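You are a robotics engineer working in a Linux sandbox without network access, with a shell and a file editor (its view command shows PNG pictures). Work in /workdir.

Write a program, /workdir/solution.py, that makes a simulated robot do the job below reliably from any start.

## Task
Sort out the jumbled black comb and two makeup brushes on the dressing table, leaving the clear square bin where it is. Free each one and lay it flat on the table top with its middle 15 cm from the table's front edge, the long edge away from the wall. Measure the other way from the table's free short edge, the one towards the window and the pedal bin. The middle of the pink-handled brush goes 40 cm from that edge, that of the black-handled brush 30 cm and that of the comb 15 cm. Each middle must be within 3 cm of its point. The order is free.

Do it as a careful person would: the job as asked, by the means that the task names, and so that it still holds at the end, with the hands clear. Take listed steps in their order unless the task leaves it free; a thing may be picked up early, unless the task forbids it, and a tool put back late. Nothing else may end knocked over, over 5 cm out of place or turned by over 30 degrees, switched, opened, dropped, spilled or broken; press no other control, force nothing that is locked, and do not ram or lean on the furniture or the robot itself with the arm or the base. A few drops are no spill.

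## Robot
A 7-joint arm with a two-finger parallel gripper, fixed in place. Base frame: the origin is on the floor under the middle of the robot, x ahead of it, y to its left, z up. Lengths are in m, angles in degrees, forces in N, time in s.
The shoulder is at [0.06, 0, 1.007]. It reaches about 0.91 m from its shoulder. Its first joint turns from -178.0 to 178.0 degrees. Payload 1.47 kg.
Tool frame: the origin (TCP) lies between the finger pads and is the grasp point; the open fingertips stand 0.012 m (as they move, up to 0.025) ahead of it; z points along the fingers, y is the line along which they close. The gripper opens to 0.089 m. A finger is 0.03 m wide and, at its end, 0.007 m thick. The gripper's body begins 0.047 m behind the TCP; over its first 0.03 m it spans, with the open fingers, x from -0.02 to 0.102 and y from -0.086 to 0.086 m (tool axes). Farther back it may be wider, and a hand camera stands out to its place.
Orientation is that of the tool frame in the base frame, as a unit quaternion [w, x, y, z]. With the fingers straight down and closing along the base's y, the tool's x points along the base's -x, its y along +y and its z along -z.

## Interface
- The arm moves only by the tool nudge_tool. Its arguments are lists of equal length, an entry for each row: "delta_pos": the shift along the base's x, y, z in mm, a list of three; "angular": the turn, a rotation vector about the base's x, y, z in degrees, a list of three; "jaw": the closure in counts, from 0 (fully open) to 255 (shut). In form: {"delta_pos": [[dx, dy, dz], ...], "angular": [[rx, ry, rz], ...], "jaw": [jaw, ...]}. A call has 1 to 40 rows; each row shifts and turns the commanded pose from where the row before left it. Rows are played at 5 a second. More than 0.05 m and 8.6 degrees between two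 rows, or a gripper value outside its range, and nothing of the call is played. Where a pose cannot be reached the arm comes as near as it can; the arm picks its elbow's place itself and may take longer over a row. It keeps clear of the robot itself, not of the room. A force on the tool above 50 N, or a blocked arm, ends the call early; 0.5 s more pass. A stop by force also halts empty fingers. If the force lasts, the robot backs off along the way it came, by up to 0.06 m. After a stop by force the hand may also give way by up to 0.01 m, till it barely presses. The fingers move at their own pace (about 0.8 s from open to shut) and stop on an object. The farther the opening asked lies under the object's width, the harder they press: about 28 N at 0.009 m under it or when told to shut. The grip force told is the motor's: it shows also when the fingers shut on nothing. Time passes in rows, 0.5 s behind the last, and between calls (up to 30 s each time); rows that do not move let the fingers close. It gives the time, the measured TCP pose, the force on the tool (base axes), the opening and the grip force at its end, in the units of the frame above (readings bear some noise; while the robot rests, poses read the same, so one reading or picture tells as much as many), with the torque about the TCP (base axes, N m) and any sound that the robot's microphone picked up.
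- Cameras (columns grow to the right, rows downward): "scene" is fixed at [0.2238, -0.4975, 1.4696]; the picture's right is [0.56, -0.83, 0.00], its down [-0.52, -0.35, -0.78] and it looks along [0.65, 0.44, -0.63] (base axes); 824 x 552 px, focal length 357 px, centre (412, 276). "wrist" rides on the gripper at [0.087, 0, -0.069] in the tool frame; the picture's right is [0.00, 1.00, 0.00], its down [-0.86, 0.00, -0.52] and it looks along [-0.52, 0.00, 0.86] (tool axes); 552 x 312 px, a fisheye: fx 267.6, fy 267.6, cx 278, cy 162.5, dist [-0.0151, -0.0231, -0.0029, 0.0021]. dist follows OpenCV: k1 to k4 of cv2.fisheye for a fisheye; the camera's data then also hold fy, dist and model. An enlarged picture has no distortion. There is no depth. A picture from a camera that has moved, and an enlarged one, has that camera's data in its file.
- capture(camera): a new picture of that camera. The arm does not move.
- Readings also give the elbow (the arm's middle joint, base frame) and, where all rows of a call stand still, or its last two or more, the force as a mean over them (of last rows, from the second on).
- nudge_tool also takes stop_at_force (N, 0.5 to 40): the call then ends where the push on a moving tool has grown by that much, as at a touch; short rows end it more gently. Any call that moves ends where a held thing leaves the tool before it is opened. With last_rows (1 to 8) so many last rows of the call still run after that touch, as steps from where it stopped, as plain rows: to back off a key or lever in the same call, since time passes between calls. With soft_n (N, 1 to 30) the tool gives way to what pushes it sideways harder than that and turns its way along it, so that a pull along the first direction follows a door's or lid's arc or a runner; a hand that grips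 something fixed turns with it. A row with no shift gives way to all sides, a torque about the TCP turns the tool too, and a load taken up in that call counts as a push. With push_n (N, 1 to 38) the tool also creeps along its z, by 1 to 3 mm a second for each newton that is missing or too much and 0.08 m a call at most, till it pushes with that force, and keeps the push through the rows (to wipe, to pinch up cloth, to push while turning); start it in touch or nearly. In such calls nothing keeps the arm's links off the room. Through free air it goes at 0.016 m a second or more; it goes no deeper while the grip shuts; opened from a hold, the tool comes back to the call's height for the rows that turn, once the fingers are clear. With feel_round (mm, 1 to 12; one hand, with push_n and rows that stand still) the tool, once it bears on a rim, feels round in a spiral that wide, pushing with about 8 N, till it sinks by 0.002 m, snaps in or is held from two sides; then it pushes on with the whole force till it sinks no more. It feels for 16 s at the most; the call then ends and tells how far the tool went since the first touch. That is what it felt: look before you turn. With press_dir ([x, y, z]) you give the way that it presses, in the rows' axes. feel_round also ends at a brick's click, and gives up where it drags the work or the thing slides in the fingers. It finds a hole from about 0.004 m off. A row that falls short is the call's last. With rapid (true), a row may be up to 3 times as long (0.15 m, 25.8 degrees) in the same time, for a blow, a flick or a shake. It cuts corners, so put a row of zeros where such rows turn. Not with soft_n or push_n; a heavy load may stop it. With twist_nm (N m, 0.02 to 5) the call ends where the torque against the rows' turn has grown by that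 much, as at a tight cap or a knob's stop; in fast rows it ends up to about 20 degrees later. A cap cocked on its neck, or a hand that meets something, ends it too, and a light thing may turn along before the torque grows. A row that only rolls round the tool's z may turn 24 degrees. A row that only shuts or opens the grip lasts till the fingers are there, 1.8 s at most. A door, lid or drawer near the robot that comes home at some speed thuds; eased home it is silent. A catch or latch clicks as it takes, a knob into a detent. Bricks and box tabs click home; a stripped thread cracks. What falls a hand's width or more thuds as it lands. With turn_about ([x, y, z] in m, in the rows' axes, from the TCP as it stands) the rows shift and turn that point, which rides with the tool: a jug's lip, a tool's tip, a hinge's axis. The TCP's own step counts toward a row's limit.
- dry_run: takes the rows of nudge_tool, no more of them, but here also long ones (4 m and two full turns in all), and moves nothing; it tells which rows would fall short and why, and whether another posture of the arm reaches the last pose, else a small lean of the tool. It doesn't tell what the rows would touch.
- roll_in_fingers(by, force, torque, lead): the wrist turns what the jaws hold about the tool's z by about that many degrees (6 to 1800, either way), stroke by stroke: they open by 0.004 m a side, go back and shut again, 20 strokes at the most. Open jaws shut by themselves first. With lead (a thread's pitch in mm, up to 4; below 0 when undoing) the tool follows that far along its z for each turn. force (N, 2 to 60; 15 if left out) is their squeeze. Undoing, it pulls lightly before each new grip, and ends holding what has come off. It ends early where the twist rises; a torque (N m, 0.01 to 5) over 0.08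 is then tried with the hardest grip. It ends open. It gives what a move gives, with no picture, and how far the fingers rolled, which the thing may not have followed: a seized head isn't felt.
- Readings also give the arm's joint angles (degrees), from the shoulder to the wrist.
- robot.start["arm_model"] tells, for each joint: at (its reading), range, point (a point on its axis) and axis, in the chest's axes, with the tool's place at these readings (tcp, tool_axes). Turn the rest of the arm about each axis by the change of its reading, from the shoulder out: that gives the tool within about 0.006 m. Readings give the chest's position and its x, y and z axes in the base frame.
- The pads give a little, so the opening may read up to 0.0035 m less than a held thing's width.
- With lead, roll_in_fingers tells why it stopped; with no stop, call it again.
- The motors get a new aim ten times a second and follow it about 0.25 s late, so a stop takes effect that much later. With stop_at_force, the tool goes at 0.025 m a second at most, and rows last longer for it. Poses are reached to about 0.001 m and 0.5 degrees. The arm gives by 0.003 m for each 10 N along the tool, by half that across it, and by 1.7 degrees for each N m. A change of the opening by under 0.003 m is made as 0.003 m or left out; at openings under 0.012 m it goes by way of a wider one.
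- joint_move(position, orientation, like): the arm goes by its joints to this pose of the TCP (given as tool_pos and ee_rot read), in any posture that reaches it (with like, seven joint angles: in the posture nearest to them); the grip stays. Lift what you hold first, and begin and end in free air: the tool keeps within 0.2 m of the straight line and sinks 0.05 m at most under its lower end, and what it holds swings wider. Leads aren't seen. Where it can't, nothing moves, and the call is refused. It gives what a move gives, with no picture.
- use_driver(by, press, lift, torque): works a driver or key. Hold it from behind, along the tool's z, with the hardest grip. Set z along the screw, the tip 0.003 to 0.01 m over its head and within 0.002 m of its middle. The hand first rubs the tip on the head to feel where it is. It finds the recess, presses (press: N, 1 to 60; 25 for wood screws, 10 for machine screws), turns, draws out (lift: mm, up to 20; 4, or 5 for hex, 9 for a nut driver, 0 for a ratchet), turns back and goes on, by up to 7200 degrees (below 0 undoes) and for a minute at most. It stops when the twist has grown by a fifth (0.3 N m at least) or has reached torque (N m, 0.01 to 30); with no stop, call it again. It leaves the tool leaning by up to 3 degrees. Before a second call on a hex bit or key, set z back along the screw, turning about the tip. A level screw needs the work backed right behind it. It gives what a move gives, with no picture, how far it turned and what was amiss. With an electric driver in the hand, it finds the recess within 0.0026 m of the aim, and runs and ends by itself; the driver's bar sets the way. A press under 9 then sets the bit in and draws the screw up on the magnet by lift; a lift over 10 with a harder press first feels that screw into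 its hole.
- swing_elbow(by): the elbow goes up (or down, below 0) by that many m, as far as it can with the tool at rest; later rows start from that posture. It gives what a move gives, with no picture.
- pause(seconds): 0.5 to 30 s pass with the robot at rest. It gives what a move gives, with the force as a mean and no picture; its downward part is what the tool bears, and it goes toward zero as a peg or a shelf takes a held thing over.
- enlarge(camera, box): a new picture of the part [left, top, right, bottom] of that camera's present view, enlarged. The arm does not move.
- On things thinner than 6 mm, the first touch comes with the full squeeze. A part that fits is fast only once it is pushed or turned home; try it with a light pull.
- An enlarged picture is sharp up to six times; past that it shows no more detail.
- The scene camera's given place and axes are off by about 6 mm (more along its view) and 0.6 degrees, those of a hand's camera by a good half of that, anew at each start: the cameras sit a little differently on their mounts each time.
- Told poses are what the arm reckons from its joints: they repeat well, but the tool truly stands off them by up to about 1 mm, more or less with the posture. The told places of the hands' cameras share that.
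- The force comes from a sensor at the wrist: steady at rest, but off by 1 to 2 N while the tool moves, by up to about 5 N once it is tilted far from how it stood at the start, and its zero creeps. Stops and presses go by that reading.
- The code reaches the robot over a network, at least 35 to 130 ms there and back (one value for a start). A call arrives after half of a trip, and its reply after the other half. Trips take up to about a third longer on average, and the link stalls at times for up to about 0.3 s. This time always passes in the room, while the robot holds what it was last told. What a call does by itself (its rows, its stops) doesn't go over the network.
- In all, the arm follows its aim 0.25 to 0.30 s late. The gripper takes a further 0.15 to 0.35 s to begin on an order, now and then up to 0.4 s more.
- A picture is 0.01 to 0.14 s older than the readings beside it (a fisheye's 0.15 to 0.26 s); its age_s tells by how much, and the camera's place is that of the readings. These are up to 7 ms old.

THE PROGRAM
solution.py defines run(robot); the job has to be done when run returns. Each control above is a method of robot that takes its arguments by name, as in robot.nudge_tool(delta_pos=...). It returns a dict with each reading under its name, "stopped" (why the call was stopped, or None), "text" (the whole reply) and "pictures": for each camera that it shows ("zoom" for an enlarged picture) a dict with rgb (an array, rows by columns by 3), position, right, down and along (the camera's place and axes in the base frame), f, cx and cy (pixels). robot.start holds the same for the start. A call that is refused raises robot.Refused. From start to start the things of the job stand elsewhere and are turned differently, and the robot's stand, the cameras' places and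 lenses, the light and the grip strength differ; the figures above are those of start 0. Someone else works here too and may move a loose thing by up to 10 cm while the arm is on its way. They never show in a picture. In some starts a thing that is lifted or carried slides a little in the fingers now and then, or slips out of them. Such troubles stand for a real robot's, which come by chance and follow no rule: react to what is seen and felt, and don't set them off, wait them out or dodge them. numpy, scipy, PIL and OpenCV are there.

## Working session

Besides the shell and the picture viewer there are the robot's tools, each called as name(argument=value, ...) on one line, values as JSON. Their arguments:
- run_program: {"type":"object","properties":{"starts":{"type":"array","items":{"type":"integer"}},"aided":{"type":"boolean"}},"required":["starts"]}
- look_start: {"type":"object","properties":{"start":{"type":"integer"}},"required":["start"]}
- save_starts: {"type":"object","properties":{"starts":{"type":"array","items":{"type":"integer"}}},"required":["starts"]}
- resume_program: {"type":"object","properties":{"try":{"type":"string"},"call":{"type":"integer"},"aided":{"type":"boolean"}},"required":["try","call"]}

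Start 0 reads:
clock: 0.0
tool_pos: [0.4062, 0.0405, 1.0788]
ee_rot: [0.0, 0.0, 1.0, 0.0]
force: [0.0, 0.0, 0.0]
ft_torque: [0.0, 0.0, 0.0]
width: 0.0888
grasp_force: 0.0
joint angles: [80.6, -47.6, -47.7, 120.4, -33.2, 95.0, -139.2]
elbow: [0.0671, -0.1959, 1.231]
chest position: [-0.0, -0.0002, 1.007]
chest axes: [[1.0, 0.0004, 0.0], [-0.0004, 1.0, 0.0], [0.0, 0.0, 1.0]]
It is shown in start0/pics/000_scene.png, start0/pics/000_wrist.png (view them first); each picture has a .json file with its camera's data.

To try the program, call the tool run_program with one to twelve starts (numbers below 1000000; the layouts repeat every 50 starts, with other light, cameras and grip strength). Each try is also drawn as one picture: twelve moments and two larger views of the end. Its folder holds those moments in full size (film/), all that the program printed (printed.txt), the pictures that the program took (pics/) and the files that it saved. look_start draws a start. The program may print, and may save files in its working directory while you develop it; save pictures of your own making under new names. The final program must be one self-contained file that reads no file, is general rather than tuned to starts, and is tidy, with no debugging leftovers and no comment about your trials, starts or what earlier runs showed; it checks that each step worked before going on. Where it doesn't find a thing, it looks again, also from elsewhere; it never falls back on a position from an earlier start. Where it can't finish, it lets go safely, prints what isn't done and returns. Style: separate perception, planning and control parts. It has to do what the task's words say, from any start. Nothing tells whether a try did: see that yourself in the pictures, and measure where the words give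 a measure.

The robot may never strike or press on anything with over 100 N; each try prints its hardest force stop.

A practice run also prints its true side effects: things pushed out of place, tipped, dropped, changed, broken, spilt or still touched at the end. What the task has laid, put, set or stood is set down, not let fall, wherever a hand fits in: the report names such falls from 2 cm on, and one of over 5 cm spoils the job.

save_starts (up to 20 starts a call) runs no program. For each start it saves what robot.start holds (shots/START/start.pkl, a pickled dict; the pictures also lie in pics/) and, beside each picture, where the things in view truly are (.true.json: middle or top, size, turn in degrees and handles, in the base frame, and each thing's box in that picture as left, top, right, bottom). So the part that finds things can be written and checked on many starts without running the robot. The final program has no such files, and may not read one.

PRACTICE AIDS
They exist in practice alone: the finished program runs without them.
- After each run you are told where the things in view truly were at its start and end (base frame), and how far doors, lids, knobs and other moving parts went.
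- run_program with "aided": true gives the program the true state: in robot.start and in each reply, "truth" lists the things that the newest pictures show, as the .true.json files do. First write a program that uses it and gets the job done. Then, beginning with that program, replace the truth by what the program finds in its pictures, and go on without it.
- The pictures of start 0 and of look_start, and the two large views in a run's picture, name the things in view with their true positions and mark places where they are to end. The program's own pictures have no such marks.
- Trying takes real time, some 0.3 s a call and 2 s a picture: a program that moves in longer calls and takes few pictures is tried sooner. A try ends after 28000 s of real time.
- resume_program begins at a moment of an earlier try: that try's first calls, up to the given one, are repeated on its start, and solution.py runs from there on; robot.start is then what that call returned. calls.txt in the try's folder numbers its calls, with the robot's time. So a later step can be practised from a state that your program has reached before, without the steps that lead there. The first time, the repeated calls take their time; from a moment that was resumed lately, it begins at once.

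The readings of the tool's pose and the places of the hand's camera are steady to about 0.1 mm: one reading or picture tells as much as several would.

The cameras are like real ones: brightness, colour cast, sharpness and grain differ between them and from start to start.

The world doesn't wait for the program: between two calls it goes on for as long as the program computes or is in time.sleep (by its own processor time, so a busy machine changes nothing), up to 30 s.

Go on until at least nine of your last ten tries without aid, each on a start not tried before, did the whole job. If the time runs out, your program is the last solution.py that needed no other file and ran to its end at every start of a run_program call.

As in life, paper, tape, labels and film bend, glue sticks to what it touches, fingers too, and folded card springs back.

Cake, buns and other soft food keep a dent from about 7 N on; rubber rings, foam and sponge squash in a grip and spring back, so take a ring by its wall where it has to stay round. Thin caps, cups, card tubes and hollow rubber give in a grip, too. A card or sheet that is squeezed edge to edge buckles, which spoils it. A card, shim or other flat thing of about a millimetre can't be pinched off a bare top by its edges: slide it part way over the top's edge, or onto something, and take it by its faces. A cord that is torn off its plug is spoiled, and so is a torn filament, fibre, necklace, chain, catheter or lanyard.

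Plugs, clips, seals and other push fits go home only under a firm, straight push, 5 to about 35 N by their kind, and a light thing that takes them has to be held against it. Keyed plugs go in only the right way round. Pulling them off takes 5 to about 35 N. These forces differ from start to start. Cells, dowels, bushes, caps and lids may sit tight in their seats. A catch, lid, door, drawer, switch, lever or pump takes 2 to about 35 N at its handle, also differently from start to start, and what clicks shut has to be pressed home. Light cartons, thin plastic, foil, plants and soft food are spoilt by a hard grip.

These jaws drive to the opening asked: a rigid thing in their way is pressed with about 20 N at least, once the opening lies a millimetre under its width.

```bash
cd /workdir; ls -laR . | head -50; cat start0/pics/*.json; nproc; free -g; python3 -V; pip list 2>/dev/null
```

```text
.:
total 16
drwxr-xr-x  4 agent agent 4096 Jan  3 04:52 .
drwxr-xr-x 22 root  root  4096 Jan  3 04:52 ..
drwxr-xr-x  2 agent agent 4096 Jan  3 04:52 pics
drwxr-xr-x  3 agent agent 4096 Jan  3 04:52 start0

./pics:
total 8
drwxr-xr-x 2 agent agent 4096 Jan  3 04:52 .
drwxr-xr-x 4 agent agent 4096 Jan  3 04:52 ..

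./start0:
total 12
drwxr-xr-x 3 agent agent 4096 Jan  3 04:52 .
drwxr-xr-x 4 agent agent 4096 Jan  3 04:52 ..
drwxr-xr-x 2 agent agent 4096 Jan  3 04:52 pics

./start0/pics:
total 860
drwxr-xr-x 2 agent agent   4096 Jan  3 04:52 .
drwxr-xr-x 3 agent agent   4096 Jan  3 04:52 ..
-rw-r--r-- 1 agent agent    197 Jan  1  1970 000_scene.json
-rw-r--r-- 1 agent agent 646529 Jan  1  1970 000_scene.png
-rw-r--r-- 1 agent agent    274 Jan  1  1970 000_wrist.json
-rw-r--r-- 1 agent agent 216767 Jan  1  1970 000_wrist.png
{"position": [0.2238, -0.4975, 1.4696], "right": [0.561, -0.8278, 0.0], "down": [-0.5189, -0.3516, -0.7792], "along": [0.645, 0.4371, -0.6268], "f": 356.9, "cx": 412.0, "cy": 276.0, "age_s": 0.078}{"position": [0.3189, 0.0414, 1.1481], "right": [-0.0005, 1.0, 0.0011], "down": [0.8555, -0.0002, 0.5178], "along": [0.5178, 0.0012, -0.8555], "f": 267.6, "cx": 278.0, "cy": 162.5, "fy": 267.6, "dist": [-0.0151, -0.0231, -0.0029, 0.0021], "model": "fisheye", "age_s": 0.209}2
               total        used        free      shared  buff/cache   available
Mem:               3           0           3           0           0           3
Swap:              0           0           0
Python 3.13.15
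```

View /workdir/start0/pics/000_scene.png

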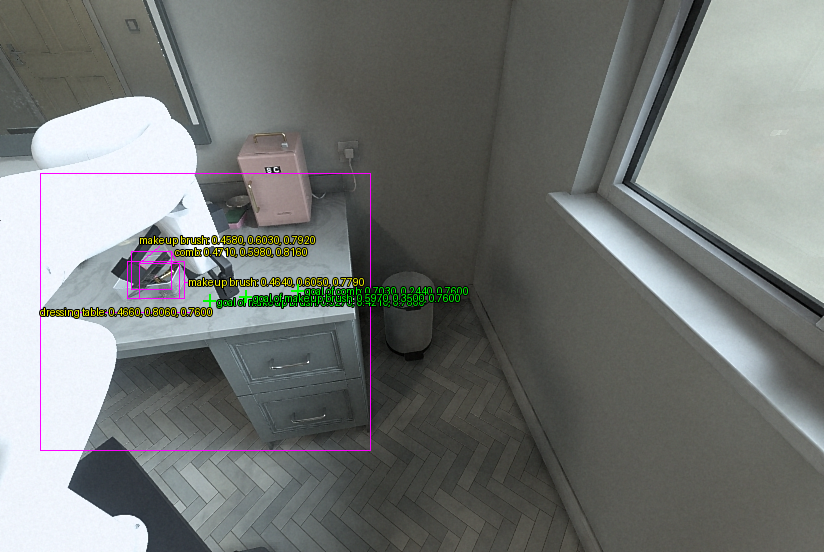

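View /workdir/start0/pics/000_wrist.png

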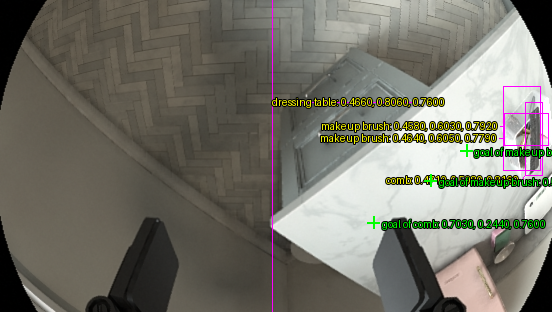

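save_starts(starts=[0,1,2,3,4,5,6,7,8,9,10,11,12,13,14,15,16,17,18,19])

```text
shots/0: start.pkl, pics/000_scene.true.json, pics/000_wrist.true.json
shots/1: start.pkl, pics/000_scene.true.json, pics/000_wrist.true.json
shots/2: start.pkl, pics/000_scene.true.json, pics/000_wrist.true.json
shots/3: start.pkl, pics/000_scene.true.json, pics/000_wrist.true.json
shots/4: start.pkl, pics/000_scene.true.json, pics/000_wrist.true.json
shots/5: start.pkl, pics/000_scene.true.json, pics/000_wrist.true.json
shots/6: start.pkl, pics/000_scene.true.json, pics/000_wrist.true.json
shots/7: start.pkl, pics/000_scene.true.json, pics/000_wrist.true.json
shots/8: start.pkl, pics/000_scene.true.json, pics/000_wrist.true.json
shots/9: start.pkl, pics/000_scene.true.json, pics/000_wrist.true.json
shots/10: start.pkl, pics/000_scene.true.json, pics/000_wrist.true.json
shots/11: start.pkl, pics/000_scene.true.json, pics/000_wrist.true.json
shots/12: start.pkl, pics/000_scene.true.json, pics/000_wrist.true.json
shots/13: start.pkl, pics/000_scene.true.json, pics/000_wrist.true.json
shots/14: start.pkl, pics/000_scene.true.json, pics/000_wrist.true.json
shots/15: start.pkl, pics/000_scene.true.json, pics/000_wrist.true.json
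shots/16: start.pkl, pics/000_scene.true.json, pics/000_wrist.true.json
shots/17: start.pkl, pics/000_scene.true.json, pics/000_wrist.true.json
shots/18: start.pkl, pics/000_scene.true.json, pics/000_wrist.true.json
shots/19: start.pkl, pics/000_scene.true.json, pics/000_wrist.true.json
```

look_start(start=1)

```text
clock: 0.0
tool_pos: [0.4233, 0.2169, 1.0284]
ee_rot: [0.0, 0.0, 1.0, 0.0]
force: [0.0, 0.0, 0.0]
ft_torque: [0.0, 0.0, 0.0]
width: 0.0888
grasp_force: 0.0
joint angles: [51.1, -11.3, -18.5, 118.2, -3.8, 72.6, -146.0]
elbow: [0.068, -0.0172, 1.304]
chest position: [0.0002, 0.0002, 1.0069]
chest axes: [[1.0, 0.0004, 0.0], [-0.0004, 1.0, 0.0], [0.0, 0.0, 1.0]]
pictures: runs/002_start1/pics/000_scene.png, runs/002_start1/pics/000_wrist.png
```

save_starts(starts=[20,21,22,23,24,25,26,27,28,29])

```text
shots/20: start.pkl, pics/000_scene.true.json, pics/000_wrist.true.json
shots/21: start.pkl, pics/000_scene.true.json, pics/000_wrist.true.json
shots/22: start.pkl, pics/000_scene.true.json, pics/000_wrist.true.json
shots/23: start.pkl, pics/000_scene.true.json, pics/000_wrist.true.json
shots/24: start.pkl, pics/000_scene.true.json, pics/000_wrist.true.json
shots/25: start.pkl, pics/000_scene.true.json, pics/000_wrist.true.json
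shots/26: start.pkl, pics/000_scene.true.json, pics/000_wrist.true.json
shots/27: start.pkl, pics/000_scene.true.json, pics/000_wrist.true.json
shots/28: start.pkl, pics/000_scene.true.json, pics/000_wrist.true.json
shots/29: start.pkl, pics/000_scene.true.json, pics/000_wrist.true.json
```

```bash
cd /workdir; ls shots/0 shots/0/pics; cat shots/0/pics/*.true.json; python3 -c "
import pickle
d=pickle.load(open('shots/0/start.pkl','rb'))
for k,v in d.items():
    if k!='pictures': print(k,v)
for c,p in d['pictures'].items(): print(c,{k:(v if k!='rgb' else v.shape) for k,v in p.items()})
import cv2,scipy,numpy; print(cv2.__version__,scipy.__version__,numpy.__version__)
"; python3 -c "import torch"; python3 -c "import sklearn"; python3 -c "import matplotlib"; which gcc g++ cc
```

```text
shots/0:
pics
start.pkl

shots/0/pics:
000_scene.json
000_scene.png
000_scene.true.json
000_wrist.json
000_wrist.png
000_wrist.true.json
{"time_s": 0.0, "things": [{"name": "comb", "centre": [0.471, 0.598, 0.816], "size": [0.175, 0.04, 0.004], "yaw": 35.0, "tilt": 0, "foot_top_z": [0.814, 0.818], "box": [131, 251, 171, 289]}, {"name": "dressing table", "top": [0.466, 0.806, 0.76], "size": [1.38, 0.72], "yaw": -45.0, "box": [40, 173, 370, 450]}, {"name": "makeup brush", "centre": [0.458, 0.603, 0.792], "size": [0.173, 0.031, 0.031], "yaw": -89.0, "tilt": 25, "foot_top_z": [0.756, 0.829], "box": [139, 263, 179, 298]}, {"name": "makeup brush", "centre": [0.464, 0.605, 0.779], "size": [0.173, 0.031, 0.031], "yaw": 0.0, "tilt": 0, "foot_top_z": [0.763, 0.795], "box": [127, 261, 184, 298]}]}{"time_s": 0.0, "things": [{"name": "comb", "centre": [0.471, 0.598, 0.816], "size": [0.175, 0.04, 0.004], "yaw": 35.0, "tilt": 0, "foot_top_z": [0.814, 0.818], "box": [525, 102, 542, 175]}, {"name": "dressing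 table", "top": [0.466, 0.806, 0.76], "size": [1.38, 0.72], "yaw": -45.0, "box": [272, -122, 554, 324]}, {"name": "makeup brush", "centre": [0.458, 0.603, 0.792], "size": [0.173, 0.031, 0.031], "yaw": -89.0, "tilt": 25, "foot_top_z": [0.756, 0.829], "box": [504, 113, 548, 145]}, {"name": "makeup brush", "centre": [0.464, 0.605, 0.779], "size": [0.173, 0.031, 0.031], "yaw": 0.0, "tilt": 0, "foot_top_z": [0.763, 0.795], "box": [503, 86, 540, 170]}]}stopped None
text clock: 0.0
tool_pos: [0.4062, 0.0405, 1.0788]
ee_rot: [0.0, 0.0, 1.0, 0.0]
force: [0.0, 0.0, 0.0]
ft_torque: [0.0, 0.0, 0.0]
width: 0.0888
grasp_force: 0.0
joint angles: [80.6, -47.6, -47.7, 120.4, -33.2, 95.0, -139.2]
elbow: [0.0671, -0.1959, 1.231]
chest position: [-0.0, -0.0002, 1.007]
chest axes: [[1.0, 0.0004, 0.0], [-0.0004, 1.0, 0.0], [0.0, 0.0, 1.0]]
clock 0.0
tool_pos [0.4062, 0.0405, 1.0788]
ee_rot [0.0, 0.0, 1.0, 0.0]
force [0.0, 0.0, 0.0]
ft_torque [0.0, 0.0, 0.0]
width 0.0888
grasp_force 0.0
joint angles [80.6, -47.6, -47.7, 120.4, -33.2, 95.0, -139.2]
elbow [0.0671, -0.1959, 1.231]
chest position [-0.0, -0.0002, 1.007]
chest axes [[1.0, 0.0004, 0.0], [-0.0004, 1.0, 0.0], [0.0, 0.0, 1.0]]
arm_model {'at': [80.58, -47.59, -47.65, 120.35, -33.23, 95.04, -139.23], 'range': [[-175.0, 175.0], [-116.0, 118.0], [-175.0, 175.0], [-3.0, 181.0], [-175.0, 175.0], [-95.0, 178.0], [-175.0, 175.0]], 'point': [[0.06, 0.0, 0.0], [0.06, 0.0, 0.0], [0.0246, -0.2134, 0.1976], [0.0668, -0.1962, 0.2237], [0.3485, -0.0093, 0.3186], [0.3485, -0.0093, 0.3186], [0.4061, 0.0403, 0.2216]], 'axis': [[0.0, 0.0, 1.0], [-0.9865, 0.1636, 0.0], [-0.1208, -0.7284, 0.6744], [-0.583, 0.6019, 0.5457], [0.7544, 0.6505, 0.0885], [-0.653, 0.7573, -0.0001], [0.0006, 0.0003, -1.0]], 'slides': [False, False, False, False, False, False, False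], 'tcp': [0.4062, 0.0404, 0.0718], 'tool_axes': [[-1.0, 0.0, -0.0006], [0.0, 1.0, 0.0003], [0.0006, 0.0003, -1.0]]}
scene {'position': array([ 0.2238, -0.4975,  1.4696]), 'right': array([ 0.561 , -0.8278,  0.    ]), 'down': array([-0.5189, -0.3516, -0.7792]), 'along': array([ 0.645 ,  0.4371, -0.6268]), 'f': 356.9, 'cx': 412.0, 'cy': 276.0, 'age_s': 0.078, 'rgb': (552, 824, 3)}
wrist {'position': array([0.3189, 0.0414, 1.1481]), 'right': array([-5.0e-04,  1.0e+00,  1.1e-03]), 'down': array([ 8.555e-01, -2.000e-04,  5.178e-01]), 'along': array([ 0.5178,  0.0012, -0.8555]), 'f': 267.6, 'cx': 278.0, 'cy': 162.5, 'fy': 267.6, 'dist': array([-0.0151, -0.0231, -0.0029,  0.0021]), 'model': 'fisheye', 'age_s': 0.209, 'rgb': (312, 552, 3)}
4.12.0 1.16.1 2.3.5Traceback (most recent call last):
  File "<string>", line 1, in <module>
    import torch
ModuleNotFoundError: No module named 'torch'
Traceback (most recent call last):
  File "<string>", line 1, in <module>
    import sklearn
ModuleNotFoundError: No module named 'sklearn'
Traceback (most recent call last):
  File "<string>", line 1, in <module>
    import matplotlib
ModuleNotFoundError: No module named 'matplotlib'
which: no gcc in (/usr/local/sbin:/usr/local/bin:/usr/sbin:/usr/bin:/sbin:/bin)
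which: no g++ in (/usr/local/sbin:/usr/local/bin:/usr/sbin:/usr/bin:/sbin:/bin)
which: no cc in (/usr/local/sbin:/usr/local/bin:/usr/sbin:/usr/bin:/sbin:/bin)
```

View /workdir/runs/002_start1/pics/000_scene.png

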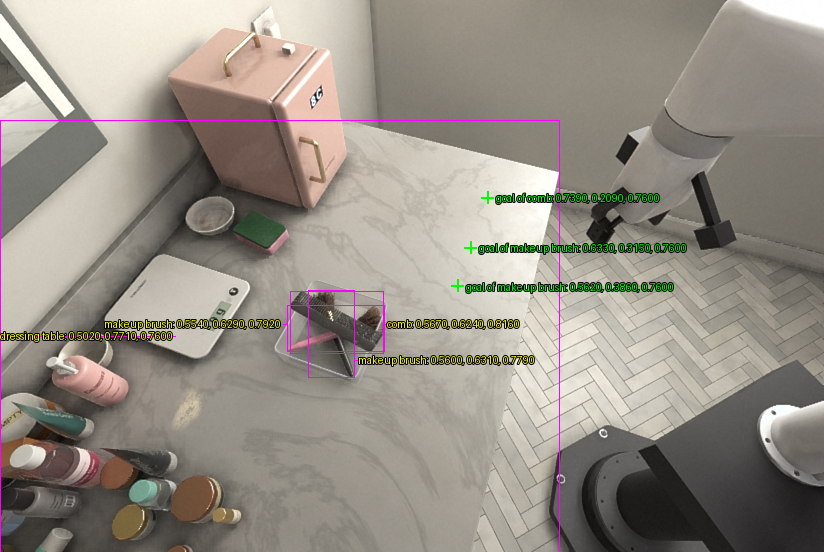

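```bash
cd /workdir; mkdir -p dev; cat > dev/survey.py <<'E'
import pickle,json,numpy as np,cv2,glob
ims=[];ws=[]
for s in range(30):
    d=pickle.load(open(f'shots/{s}/start.pkl','rb'))
    t={}
    th=json.load(open(f'shots/{s}/pics/000_scene.true.json'))['things']
    th2=json.load(open(f'shots/{s}/pics/000_wrist.true.json'))['things']
    print(s,d['tool_pos'],d['ee_rot'],d['pictures']['scene']['position'],d['pictures']['scene']['f'],d['pictures']['scene']['rgb'].shape,d['pictures']['wrist']['f'],d['chest position'],len(th),len(th2))
    for x in (th if len(th)>=len(th2) else th2): print('    ',x['name'],x.get('centre',x.get('top')),x['size'],x['yaw'],x.get('tilt'))
    ims.append(cv2.resize(d['pictures']['scene']['rgb'],(515,345),interpolation=cv2.INTER_AREA)); ws.append(cv2.resize(d['pictures']['wrist']['rgb'],(414,234),interpolation=cv2.INTER_AREA))
for k in range(2):
    cv2.imwrite(f'dev/sc{k}.png',np.vstack([np.hstack(ims[k*15+i*3:k*15+i*3+3]) for i in range(5)])[...,::-1])
cv2.imwrite('dev/wr.png',np.vstack([np.hstack(ws[i*5:i*5+5]) for i in range(6)])[...,::-1])
E
python3 dev/survey.py
```

```text
0 [0.4062, 0.0405, 1.0788] [0.0, 0.0, 1.0, 0.0] [ 0.2238 -0.4975  1.4696] 356.9 (552, 824, 3) 267.6 [-0.0, -0.0002, 1.007] 4 4
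     comb [0.471, 0.598, 0.816] [0.175, 0.04, 0.004] 35.0 0
     dressing table [0.466, 0.806, 0.76] [1.38, 0.72] -45.0 None
     makeup brush [0.458, 0.603, 0.792] [0.173, 0.031, 0.031] -89.0 25
     makeup brush [0.464, 0.605, 0.779] [0.173, 0.031, 0.031] 0.0 0
1 [0.4233, 0.2169, 1.0284] [0.0, 0.0, 1.0, 0.0] [0.2228 0.6487 1.4683] 413.6 (552, 824, 3) 267.6 [0.0002, 0.0002, 1.0069] 4 4
     comb [0.567, 0.624, 0.816] [0.175, 0.04, 0.004] 35.0 0
     dressing table [0.502, 0.771, 0.76] [1.38, 0.72] -45.0 None
     makeup brush [0.554, 0.629, 0.792] [0.173, 0.031, 0.031] -89.0 25
     makeup brush [0.56, 0.631, 0.779] [0.173, 0.031, 0.031] 0.0 0
2 [0.2607, 0.3433, 1.0507] [0.0, 0.0, 1.0, 0.0] [ 0.0535 -0.6454  1.4723] 373.0 (552, 824, 3) 267.6 [-0.0, 0.0001, 1.0071] 5 5
     comb [0.36, 0.487, 0.816] [0.175, 0.04, 0.004] 35.0 0
     dressing table [0.431, 0.771, 0.76] [1.38, 0.72] -45.0 None
     makeup brush [0.347, 0.492, 0.792] [0.173, 0.031, 0.031] -89.0 25
     makeup brush [0.353, 0.494, 0.779] [0.173, 0.031, 0.031] 0.0 0
     square bin [0.353, 0.494, 0.787] [0.153, 0.153, 0.054] -45.0 0
3 [0.4576, 0.0692, 1.0292] [0.0, 0.0, 1.0, 0.0] [0.0543 0.5    1.3093] 347.5 (552, 824, 3) 267.6 [-0.0001, -0.0, 1.0068] 4 4
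     comb [0.499, 0.627, 0.816] [0.175, 0.04, 0.004] 35.0 0
     dressing table [0.431, 0.771, 0.76] [1.38, 0.72] -45.0 None
     makeup brush [0.486, 0.632, 0.792] [0.173, 0.031, 0.031] -89.0 25
     makeup brush [0.492, 0.634, 0.779] [0.173, 0.031, 0.031] 0.0 0
4 [0.4094, 0.3428, 1.0337] [0.0, 0.0, 1.0, 0.0] [ 0.0527 -0.4951  1.3114] 364.0 (552, 824, 3) 267.6 [-0.0002, 0.0001, 1.0071] 5 5
     comb [0.515, 0.643, 0.816] [0.175, 0.04, 0.004] 35.0 0
     dressing table [0.431, 0.771, 0.76] [1.38, 0.72] -45.0 None
     makeup brush [0.503, 0.648, 0.792] [0.173, 0.031, 0.031] -89.0 25
     makeup brush [0.509, 0.65, 0.779] [0.173, 0.031, 0.031] 0.0 0
     square bin [0.508, 0.65, 0.787] [0.153, 0.153, 0.054] -45.0 0
5 [0.2561, 0.3815, 1.0563] [0.0, -0.001, 1.0, 0.0] [0.399  0.6471 1.3083] 320.8 (552, 824, 3) 267.6 [-0.0, 0.0001, 1.007] 5 5
     comb [0.441, 0.498, 0.816] [0.175, 0.04, 0.004] 35.0 0
     dressing table [0.431, 0.7, 0.76] [1.38, 0.72] -45.0 None
     makeup brush [0.428, 0.503, 0.792] [0.173, 0.031, 0.031] -89.0 25
     makeup brush [0.434, 0.505, 0.779] [0.173, 0.031, 0.031] 0.0 0
     square bin [0.434, 0.505, 0.787] [0.153, 0.153, 0.054] -45.0 0
6 [0.231, 0.4199, 1.0475] [0.0, 0.0, 1.0, 0.0] [ 0.0509 -0.4947  1.3111] 357.3 (552, 824, 3) 267.6 [0.0001, 0.0001, 1.0069] 6 6
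     comb [0.511, 0.568, 0.816] [0.175, 0.04, 0.004] 35.0 0
     dressing table [0.431, 0.7, 0.76] [1.38, 0.72] -45.0 None
     makeup brush [0.498, 0.573, 0.792] [0.173, 0.031, 0.031] -89.0 25
     makeup brush [0.504, 0.575, 0.779] [0.173, 0.031, 0.031] 0.0 0
     square bin [0.504, 0.575, 0.787] [0.153, 0.153, 0.054] -45.0 0
     lip balm stick cap [0.283, 0.792, 0.816] [0.017, 0.017, 0.027] -25.0 0
7 [0.4646, 0.2377, 1.0793] [0.0, 0.0, 1.0, 0.0] [ 0.0542 -0.4966  1.311 ] 416.9 (552, 824, 3) 267.6 [-0.0, 0.0, 1.0071] 5 5
     comb [0.44, 0.497, 0.816] [0.175, 0.04, 0.004] 35.0 0
     dressing table [0.466, 0.736, 0.76] [1.38, 0.72] -45.0 None
     makeup brush [0.428, 0.502, 0.792] [0.173, 0.031, 0.031] -89.0 25
     makeup brush [0.433, 0.504, 0.779] [0.173, 0.031, 0.031] 0.0 0
     square bin [0.433, 0.504, 0.787] [0.153, 0.153, 0.054] -45.0 0
8 [0.4554, 0.279, 1.0098] [0.0, 0.0, 1.0, 0.0] [ 0.2235 -0.6469  1.3096] 420.2 (552, 824, 3) 267.6 [0.0, 0.0001, 1.0071] 5 5
     comb [0.868, 0.04, 0.816] [0.175, 0.04, 0.004] -10.0 0
     dressing table [0.9, 0.19, 0.76] [1.38, 0.72] -90.0 None
     makeup brush [0.863, 0.052, 0.792] [0.173, 0.031, 0.031] -134.0 25
     makeup brush [0.868, 0.05, 0.779] [0.173, 0.031, 0.031] -45.0 0
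     lip balm stick cap [0.84, 0.41, 0.816] [0.017, 0.017, 0.027] -90.0 0
9 [0.4003, 0.251, 1.0715] [0.0, -0.001, 1.0, 0.0] [0.0532 0.4975 1.3091] 375.6 (552, 824, 3) 267.6 [0.0, 0.0001, 1.0071] 5 5
     comb [0.35, 0.478, 0.816] [0.175, 0.04, 0.004] 35.0 0
     dressing table [0.466, 0.806, 0.76] [1.38, 0.72] -45.0 None
     makeup brush [0.338, 0.483, 0.792] [0.173, 0.031, 0.031] -89.0 25
     makeup brush [0.344, 0.485, 0.779] [0.173, 0.031, 0.031] 0.0 0
     square bin [0.343, 0.485, 0.787] [0.153, 0.153, 0.054] -45.0 0
10 [0.1439, 0.4341, 1.0603] [0.0, -0.001, 1.0, 0.0] [ 0.4034 -0.6454  1.3118] 332.8 (552, 824, 3) 267.6 [0.0, 0.0001, 1.0071] 5 5
     comb [0.449, 0.577, 0.816] [0.175, 0.04, 0.004] 35.0 0
     dressing table [0.431, 0.771, 0.76] [1.38, 0.72] -45.0 None
     makeup brush [0.437, 0.582, 0.792] [0.173, 0.031, 0.031] -89.0 25
     makeup brush [0.443, 0.584, 0.779] [0.173, 0.031, 0.031] 0.0 0
     square bin [0.442, 0.584, 0.787] [0.153, 0.153, 0.054] -45.0 0
11 [0.4675, 0.1119, 1.0093] [0.0, 0.0, 1.0, 0.0] [ 0.0523 -0.6447  1.3121] 370.6 (552, 824, 3) 267.6 [-0.0002, 0.0, 1.0072] 4 4
     comb [0.589, 0.575, 0.816] [0.175, 0.04, 0.004] 35.0 0
     dressing table [0.537, 0.736, 0.76] [1.38, 0.72] -45.0 None
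     makeup brush [0.576, 0.58, 0.792] [0.173, 0.031, 0.031] -89.0 25
     makeup brush [0.582, 0.582, 0.779] [0.173, 0.031, 0.031] 0.0 0
12 [0.0693, 0.397, 1.0829] [0.0, 0.0, 1.0, -0.001] [ 0.3976 -0.4956  1.3102] 328.8 (552, 824, 3) 267.6 [-0.0, -0.0001, 1.007] 4 4
     comb [0.452, 0.579, 0.816] [0.175, 0.04, 0.004] 35.0 0
     dressing table [0.431, 0.771, 0.76] [1.38, 0.72] -45.0 None
     makeup brush [0.439, 0.584, 0.792] [0.173, 0.031, 0.031] -89.0 25
     makeup brush [0.445, 0.586, 0.779] [0.173, 0.031, 0.031] 0.0 0
13 [0.3621, 0.149, 1.0166] [0.0, -0.001, 1.0, 0.0] [0.3982 0.4976 1.3083] 340.1 (552, 824, 3) 267.6 [0.0, -0.0, 1.0071] 5 5
     comb [0.363, 0.457, 0.816] [0.175, 0.04, 0.004] 35.0 0
     dressing table [0.466, 0.665, 0.76] [1.38, 0.72] -45.0 None
     makeup brush [0.351, 0.462, 0.792] [0.173, 0.031, 0.031] -89.0 25
     makeup brush [0.356, 0.464, 0.779] [0.173, 0.031, 0.031] 0.0 0
     square bin [0.356, 0.464, 0.787] [0.153, 0.153, 0.054] -45.0 0
14 [0.1738, 0.4023, 1.014] [0.0, 0.0, 1.0, 0.0] [0.3982 0.4983 1.468 ] 325.5 (552, 824, 3) 267.6 [-0.0001, -0.0, 1.007] 9 9
     comb [0.314, 0.506, 0.816] [0.175, 0.04, 0.004] 35.0 0
     dressing table [0.466, 0.665, 0.76] [1.38, 0.72] -45.0 None
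     makeup brush [0.302, 0.511, 0.792] [0.173, 0.031, 0.031] -89.0 25
     makeup brush [0.307, 0.513, 0.779] [0.173, 0.031, 0.031] 0.0 0
     square bin [0.307, 0.513, 0.787] [0.153, 0.153, 0.054] -45.0 0
     lip balm stick cap [0.318, 0.757, 0.816] [0.017, 0.017, 0.027] -25.0 0
     lip balm stick cap [0.268, 0.778, 0.816] [0.017, 0.017, 0.027] -45.0 0
     lip balm stick [0.318, 0.757, 0.792] [0.017, 0.017, 0.064] -25.0 0
     lip balm stick [0.268, 0.778, 0.792] [0.017, 0.017, 0.064] -45.0 0
15 [0.2713, 0.2648, 1.0141] [0.0, 0.0, 1.0, 0.0] [ 0.0511 -0.4951  1.3102] 342.4 (552, 824, 3) 267.6 [-0.0002, 0.0, 1.0069] 5 5
     comb [0.428, 0.485, 0.816] [0.175, 0.04, 0.004] 35.0 0
     dressing table [0.502, 0.771, 0.76] [1.38, 0.72] -45.0 None
     makeup brush [0.416, 0.49, 0.792] [0.173, 0.031, 0.031] -89.0 25
     makeup brush [0.421, 0.492, 0.779] [0.173, 0.031, 0.031] 0.0 0
     square bin [0.421, 0.492, 0.787] [0.153, 0.153, 0.054] -45.0 0
16 [0.4459, 0.2349, 1.0231] [0.0, 0.0, 1.0, 0.0] [0.2244 0.501  1.3096] 276.1 (552, 824, 3) 267.6 [0.0002, -0.0, 1.0069] 5 5
     comb [0.416, 0.544, 0.816] [0.175, 0.04, 0.004] 35.0 0
     dressing table [0.431, 0.771, 0.76] [1.38, 0.72] -45.0 None
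     makeup brush [0.404, 0.549, 0.792] [0.173, 0.031, 0.031] -89.0 25
     makeup brush [0.409, 0.551, 0.779] [0.173, 0.031, 0.031] 0.0 0
     square bin [0.409, 0.551, 0.787] [0.153, 0.153, 0.054] -45.0 0
17 [0.454, 0.0945, 0.9966] [0.001, -0.001, 1.0, -0.003] [ 0.221  -0.4969  1.4685] 416.2 (552, 824, 3) 267.6 [0.0001, -0.0, 1.0069] 4 4
     comb [0.849, 0.04, 0.816] [0.175, 0.04, 0.004] -10.0 0
     dressing table [0.9, 0.19, 0.76] [1.38, 0.72] -90.0 None
     makeup brush [0.844, 0.052, 0.792] [0.173, 0.031, 0.031] -134.0 25
     makeup brush [0.849, 0.05, 0.779] [0.173, 0.031, 0.031] -45.0 0
18 [0.4306, 0.3162, 1.0346] [0.0, 0.0, 1.0, 0.0] [0.0526 0.4987 1.3082] 283.2 (552, 824, 3) 267.6 [-0.0001, -0.0, 1.007] 4 4
     comb [0.205, 0.615, 0.816] [0.175, 0.04, 0.004] 35.0 0
     dressing table [0.396, 0.735, 0.76] [1.38, 0.72] -45.0 None
     makeup brush [0.192, 0.62, 0.792] [0.173, 0.031, 0.031] -89.0 25
     makeup brush [0.198, 0.622, 0.779] [0.173, 0.031, 0.031] 0.0 0
19 [0.3819, 0.315, 1.0726] [0.0, -0.001, 1.0, 0.0] [ 0.0546 -0.4965  1.3129] 335.4 (552, 824, 3) 267.6 [-0.0002, 0.0, 1.0069] 5 5
     comb [0.505, 0.491, 0.816] [0.175, 0.04, 0.004] 35.0 0
     dressing table [0.502, 0.7, 0.76] [1.38, 0.72] -45.0 None
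     makeup brush [0.492, 0.496, 0.792] [0.173, 0.031, 0.031] -89.0 25
     makeup brush [0.498, 0.498, 0.779] [0.173, 0.031, 0.031] 0.0 0
     square bin [0.498, 0.498, 0.787] [0.153, 0.153, 0.054] -45.0 0
20 [0.3924, 0.137, 1.0537] [-0.001, 0.0, 1.0, 0.0] [ 0.0495 -0.6458  1.4692] 313.6 (552, 824, 3) 267.6 [0.0001, 0.0, 1.007] 4 4
     comb [0.865, 0.04, 0.816] [0.175, 0.04, 0.004] -10.0 0
     dressing table [0.9, 0.19, 0.76] [1.38, 0.72] -90.0 None
     makeup brush [0.86, 0.052, 0.792] [0.173, 0.031, 0.031] -134.0 25
     makeup brush [0.865, 0.05, 0.779] [0.173, 0.031, 0.031] -45.0 0
21 [0.3409, 0.3255, 1.0272] [0.0, 0.0, 1.0, 0.0] [ 0.053  -0.4964  1.4697] 339.8 (552, 824, 3) 267.6 [0.0, 0.0001, 1.0069] 5 5
     comb [0.561, 0.618, 0.816] [0.175, 0.04, 0.004] 35.0 0
     dressing table [0.502, 0.771, 0.76] [1.38, 0.72] -45.0 None
     makeup brush [0.549, 0.623, 0.792] [0.173, 0.031, 0.031] -89.0 25
     makeup brush [0.554, 0.625, 0.779] [0.173, 0.031, 0.031] 0.0 0
     square bin [0.554, 0.625, 0.787] [0.153, 0.153, 0.054] -45.0 0
22 [0.4535, 0.0908, 1.0306] [0.0, -0.001, 1.0, 0.0] [0.0507 0.6474 1.4681] 330.2 (552, 824, 3) 267.6 [0.0001, 0.0, 1.007] 4 4
     comb [0.248, 0.572, 0.816] [0.175, 0.04, 0.004] 35.0 0
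     dressing table [0.431, 0.7, 0.76] [1.38, 0.72] -45.0 None
     makeup brush [0.235, 0.577, 0.792] [0.173, 0.031, 0.031] -89.0 25
     makeup brush [0.241, 0.579, 0.779] [0.173, 0.031, 0.031] 0.0 0
23 [0.3751, 0.1775, 1.096] [0.0, -0.001, 1.0, 0.0] [ 0.0489 -0.6448  1.3107] 358.0 (552, 824, 3) 267.6 [0.0002, -0.0, 1.0068] 4 4
     comb [0.498, 0.626, 0.816] [0.175, 0.04, 0.004] 35.0 0
     dressing table [0.431, 0.771, 0.76] [1.38, 0.72] -45.0 None
     makeup brush [0.486, 0.631, 0.792] [0.173, 0.031, 0.031] -89.0 25
     makeup brush [0.491, 0.633, 0.779] [0.173, 0.031, 0.031] 0.0 0
24 [0.3906, 0.3305, 1.0686] [0.0, 0.0, 1.0, 0.0] [ 0.0541 -0.4967  1.4707] 424.6 (552, 824, 3) 267.6 [-0.0001, 0.0001, 1.007] 5 5
     comb [0.452, 0.509, 0.816] [0.175, 0.04, 0.004] 35.0 0
     dressing table [0.466, 0.736, 0.76] [1.38, 0.72] -45.0 None
     makeup brush [0.439, 0.513, 0.792] [0.173, 0.031, 0.031] -89.0 25
     makeup brush [0.445, 0.516, 0.779] [0.173, 0.031, 0.031] 0.0 0
     square bin [0.445, 0.516, 0.787] [0.153, 0.153, 0.054] -45.0 0
25 [0.3665, 0.1376, 1.0757] [0.001, -0.001, 1.0, -0.001] [ 0.0519 -0.4956  1.31  ] 335.1 (552, 824, 3) 267.6 [0.0001, -0.0, 1.0067] 4 4
     comb [0.525, 0.582, 0.816] [0.175, 0.04, 0.004] 35.0 0
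     dressing table [0.502, 0.771, 0.76] [1.38, 0.72] -45.0 None
     makeup brush [0.513, 0.587, 0.792] [0.173, 0.031, 0.031] -89.0 25
     makeup brush [0.518, 0.589, 0.779] [0.173, 0.031, 0.031] 0.0 0
26 [0.1248, 0.5102, 1.0674] [0.0, -0.001, 1.0, -0.001] [0.3975 0.6485 1.3082] 284.2 (552, 824, 3) 267.6 [0.0001, 0.0001, 1.007] 7 7
     comb [0.308, 0.583, 0.816] [0.175, 0.04, 0.004] 35.0 0
     dressing table [0.467, 0.735, 0.76] [1.38, 0.72] -45.0 None
     makeup brush [0.295, 0.588, 0.792] [0.173, 0.031, 0.031] -89.0 25
     makeup brush [0.301, 0.59, 0.779] [0.173, 0.031, 0.031] 0.0 0
     square bin [0.301, 0.59, 0.787] [0.153, 0.153, 0.054] -45.0 0
     lip balm stick cap [0.269, 0.849, 0.816] [0.017, 0.017, 0.027] -45.0 0
     lip balm stick cap [0.318, 0.827, 0.816] [0.017, 0.017, 0.027] -25.0 0
27 [0.4587, -0.0633, 1.0849] [0.0, -0.001, 1.0, 0.0] [ 0.0543 -0.6461  1.3124] 313.8 (552, 824, 3) 267.6 [-0.0001, -0.0002, 1.0069] 4 4
     comb [0.498, 0.555, 0.816] [0.175, 0.04, 0.004] 35.0 0
     dressing table [0.466, 0.736, 0.76] [1.38, 0.72] -45.0 None
     makeup brush [0.486, 0.56, 0.792] [0.173, 0.031, 0.031] -89.0 25
     makeup brush [0.491, 0.562, 0.779] [0.173, 0.031, 0.031] 0.0 0
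28 [0.4615, 0.2038, 1.0482] [0.0, 0.0, 1.0, 0.0] [ 0.0527 -0.4953  1.471 ] 345.0 (552, 824, 3) 267.6 [0.0001, 0.0002, 1.007] 5 5
     comb [0.457, 0.514, 0.816] [0.175, 0.04, 0.004] 35.0 0
     dressing table [0.466, 0.736, 0.76] [1.38, 0.72] -45.0 None
     makeup brush [0.445, 0.519, 0.792] [0.173, 0.031, 0.031] -89.0 25
     makeup brush [0.45, 0.521, 0.779] [0.173, 0.031, 0.031] 0.0 0
     square bin [0.45, 0.521, 0.787] [0.153, 0.153, 0.054] -45.0 0
29 [0.4507, 0.0989, 1.0261] [0.0, -0.001, 1.0, 0.0] [0.3991 0.6473 1.4682] 419.7 (552, 824, 3) 267.6 [-0.0001, -0.0, 1.007] 4 4
     comb [0.543, 0.601, 0.816] [0.175, 0.04, 0.004] 35.0 0
     dressing table [0.466, 0.736, 0.76] [1.38, 0.72] -45.0 None
     makeup brush [0.531, 0.605, 0.792] [0.173, 0.031, 0.031] -89.0 25
     makeup brush [0.537, 0.608, 0.779] [0.173, 0.031, 0.031] 0.0 0
```

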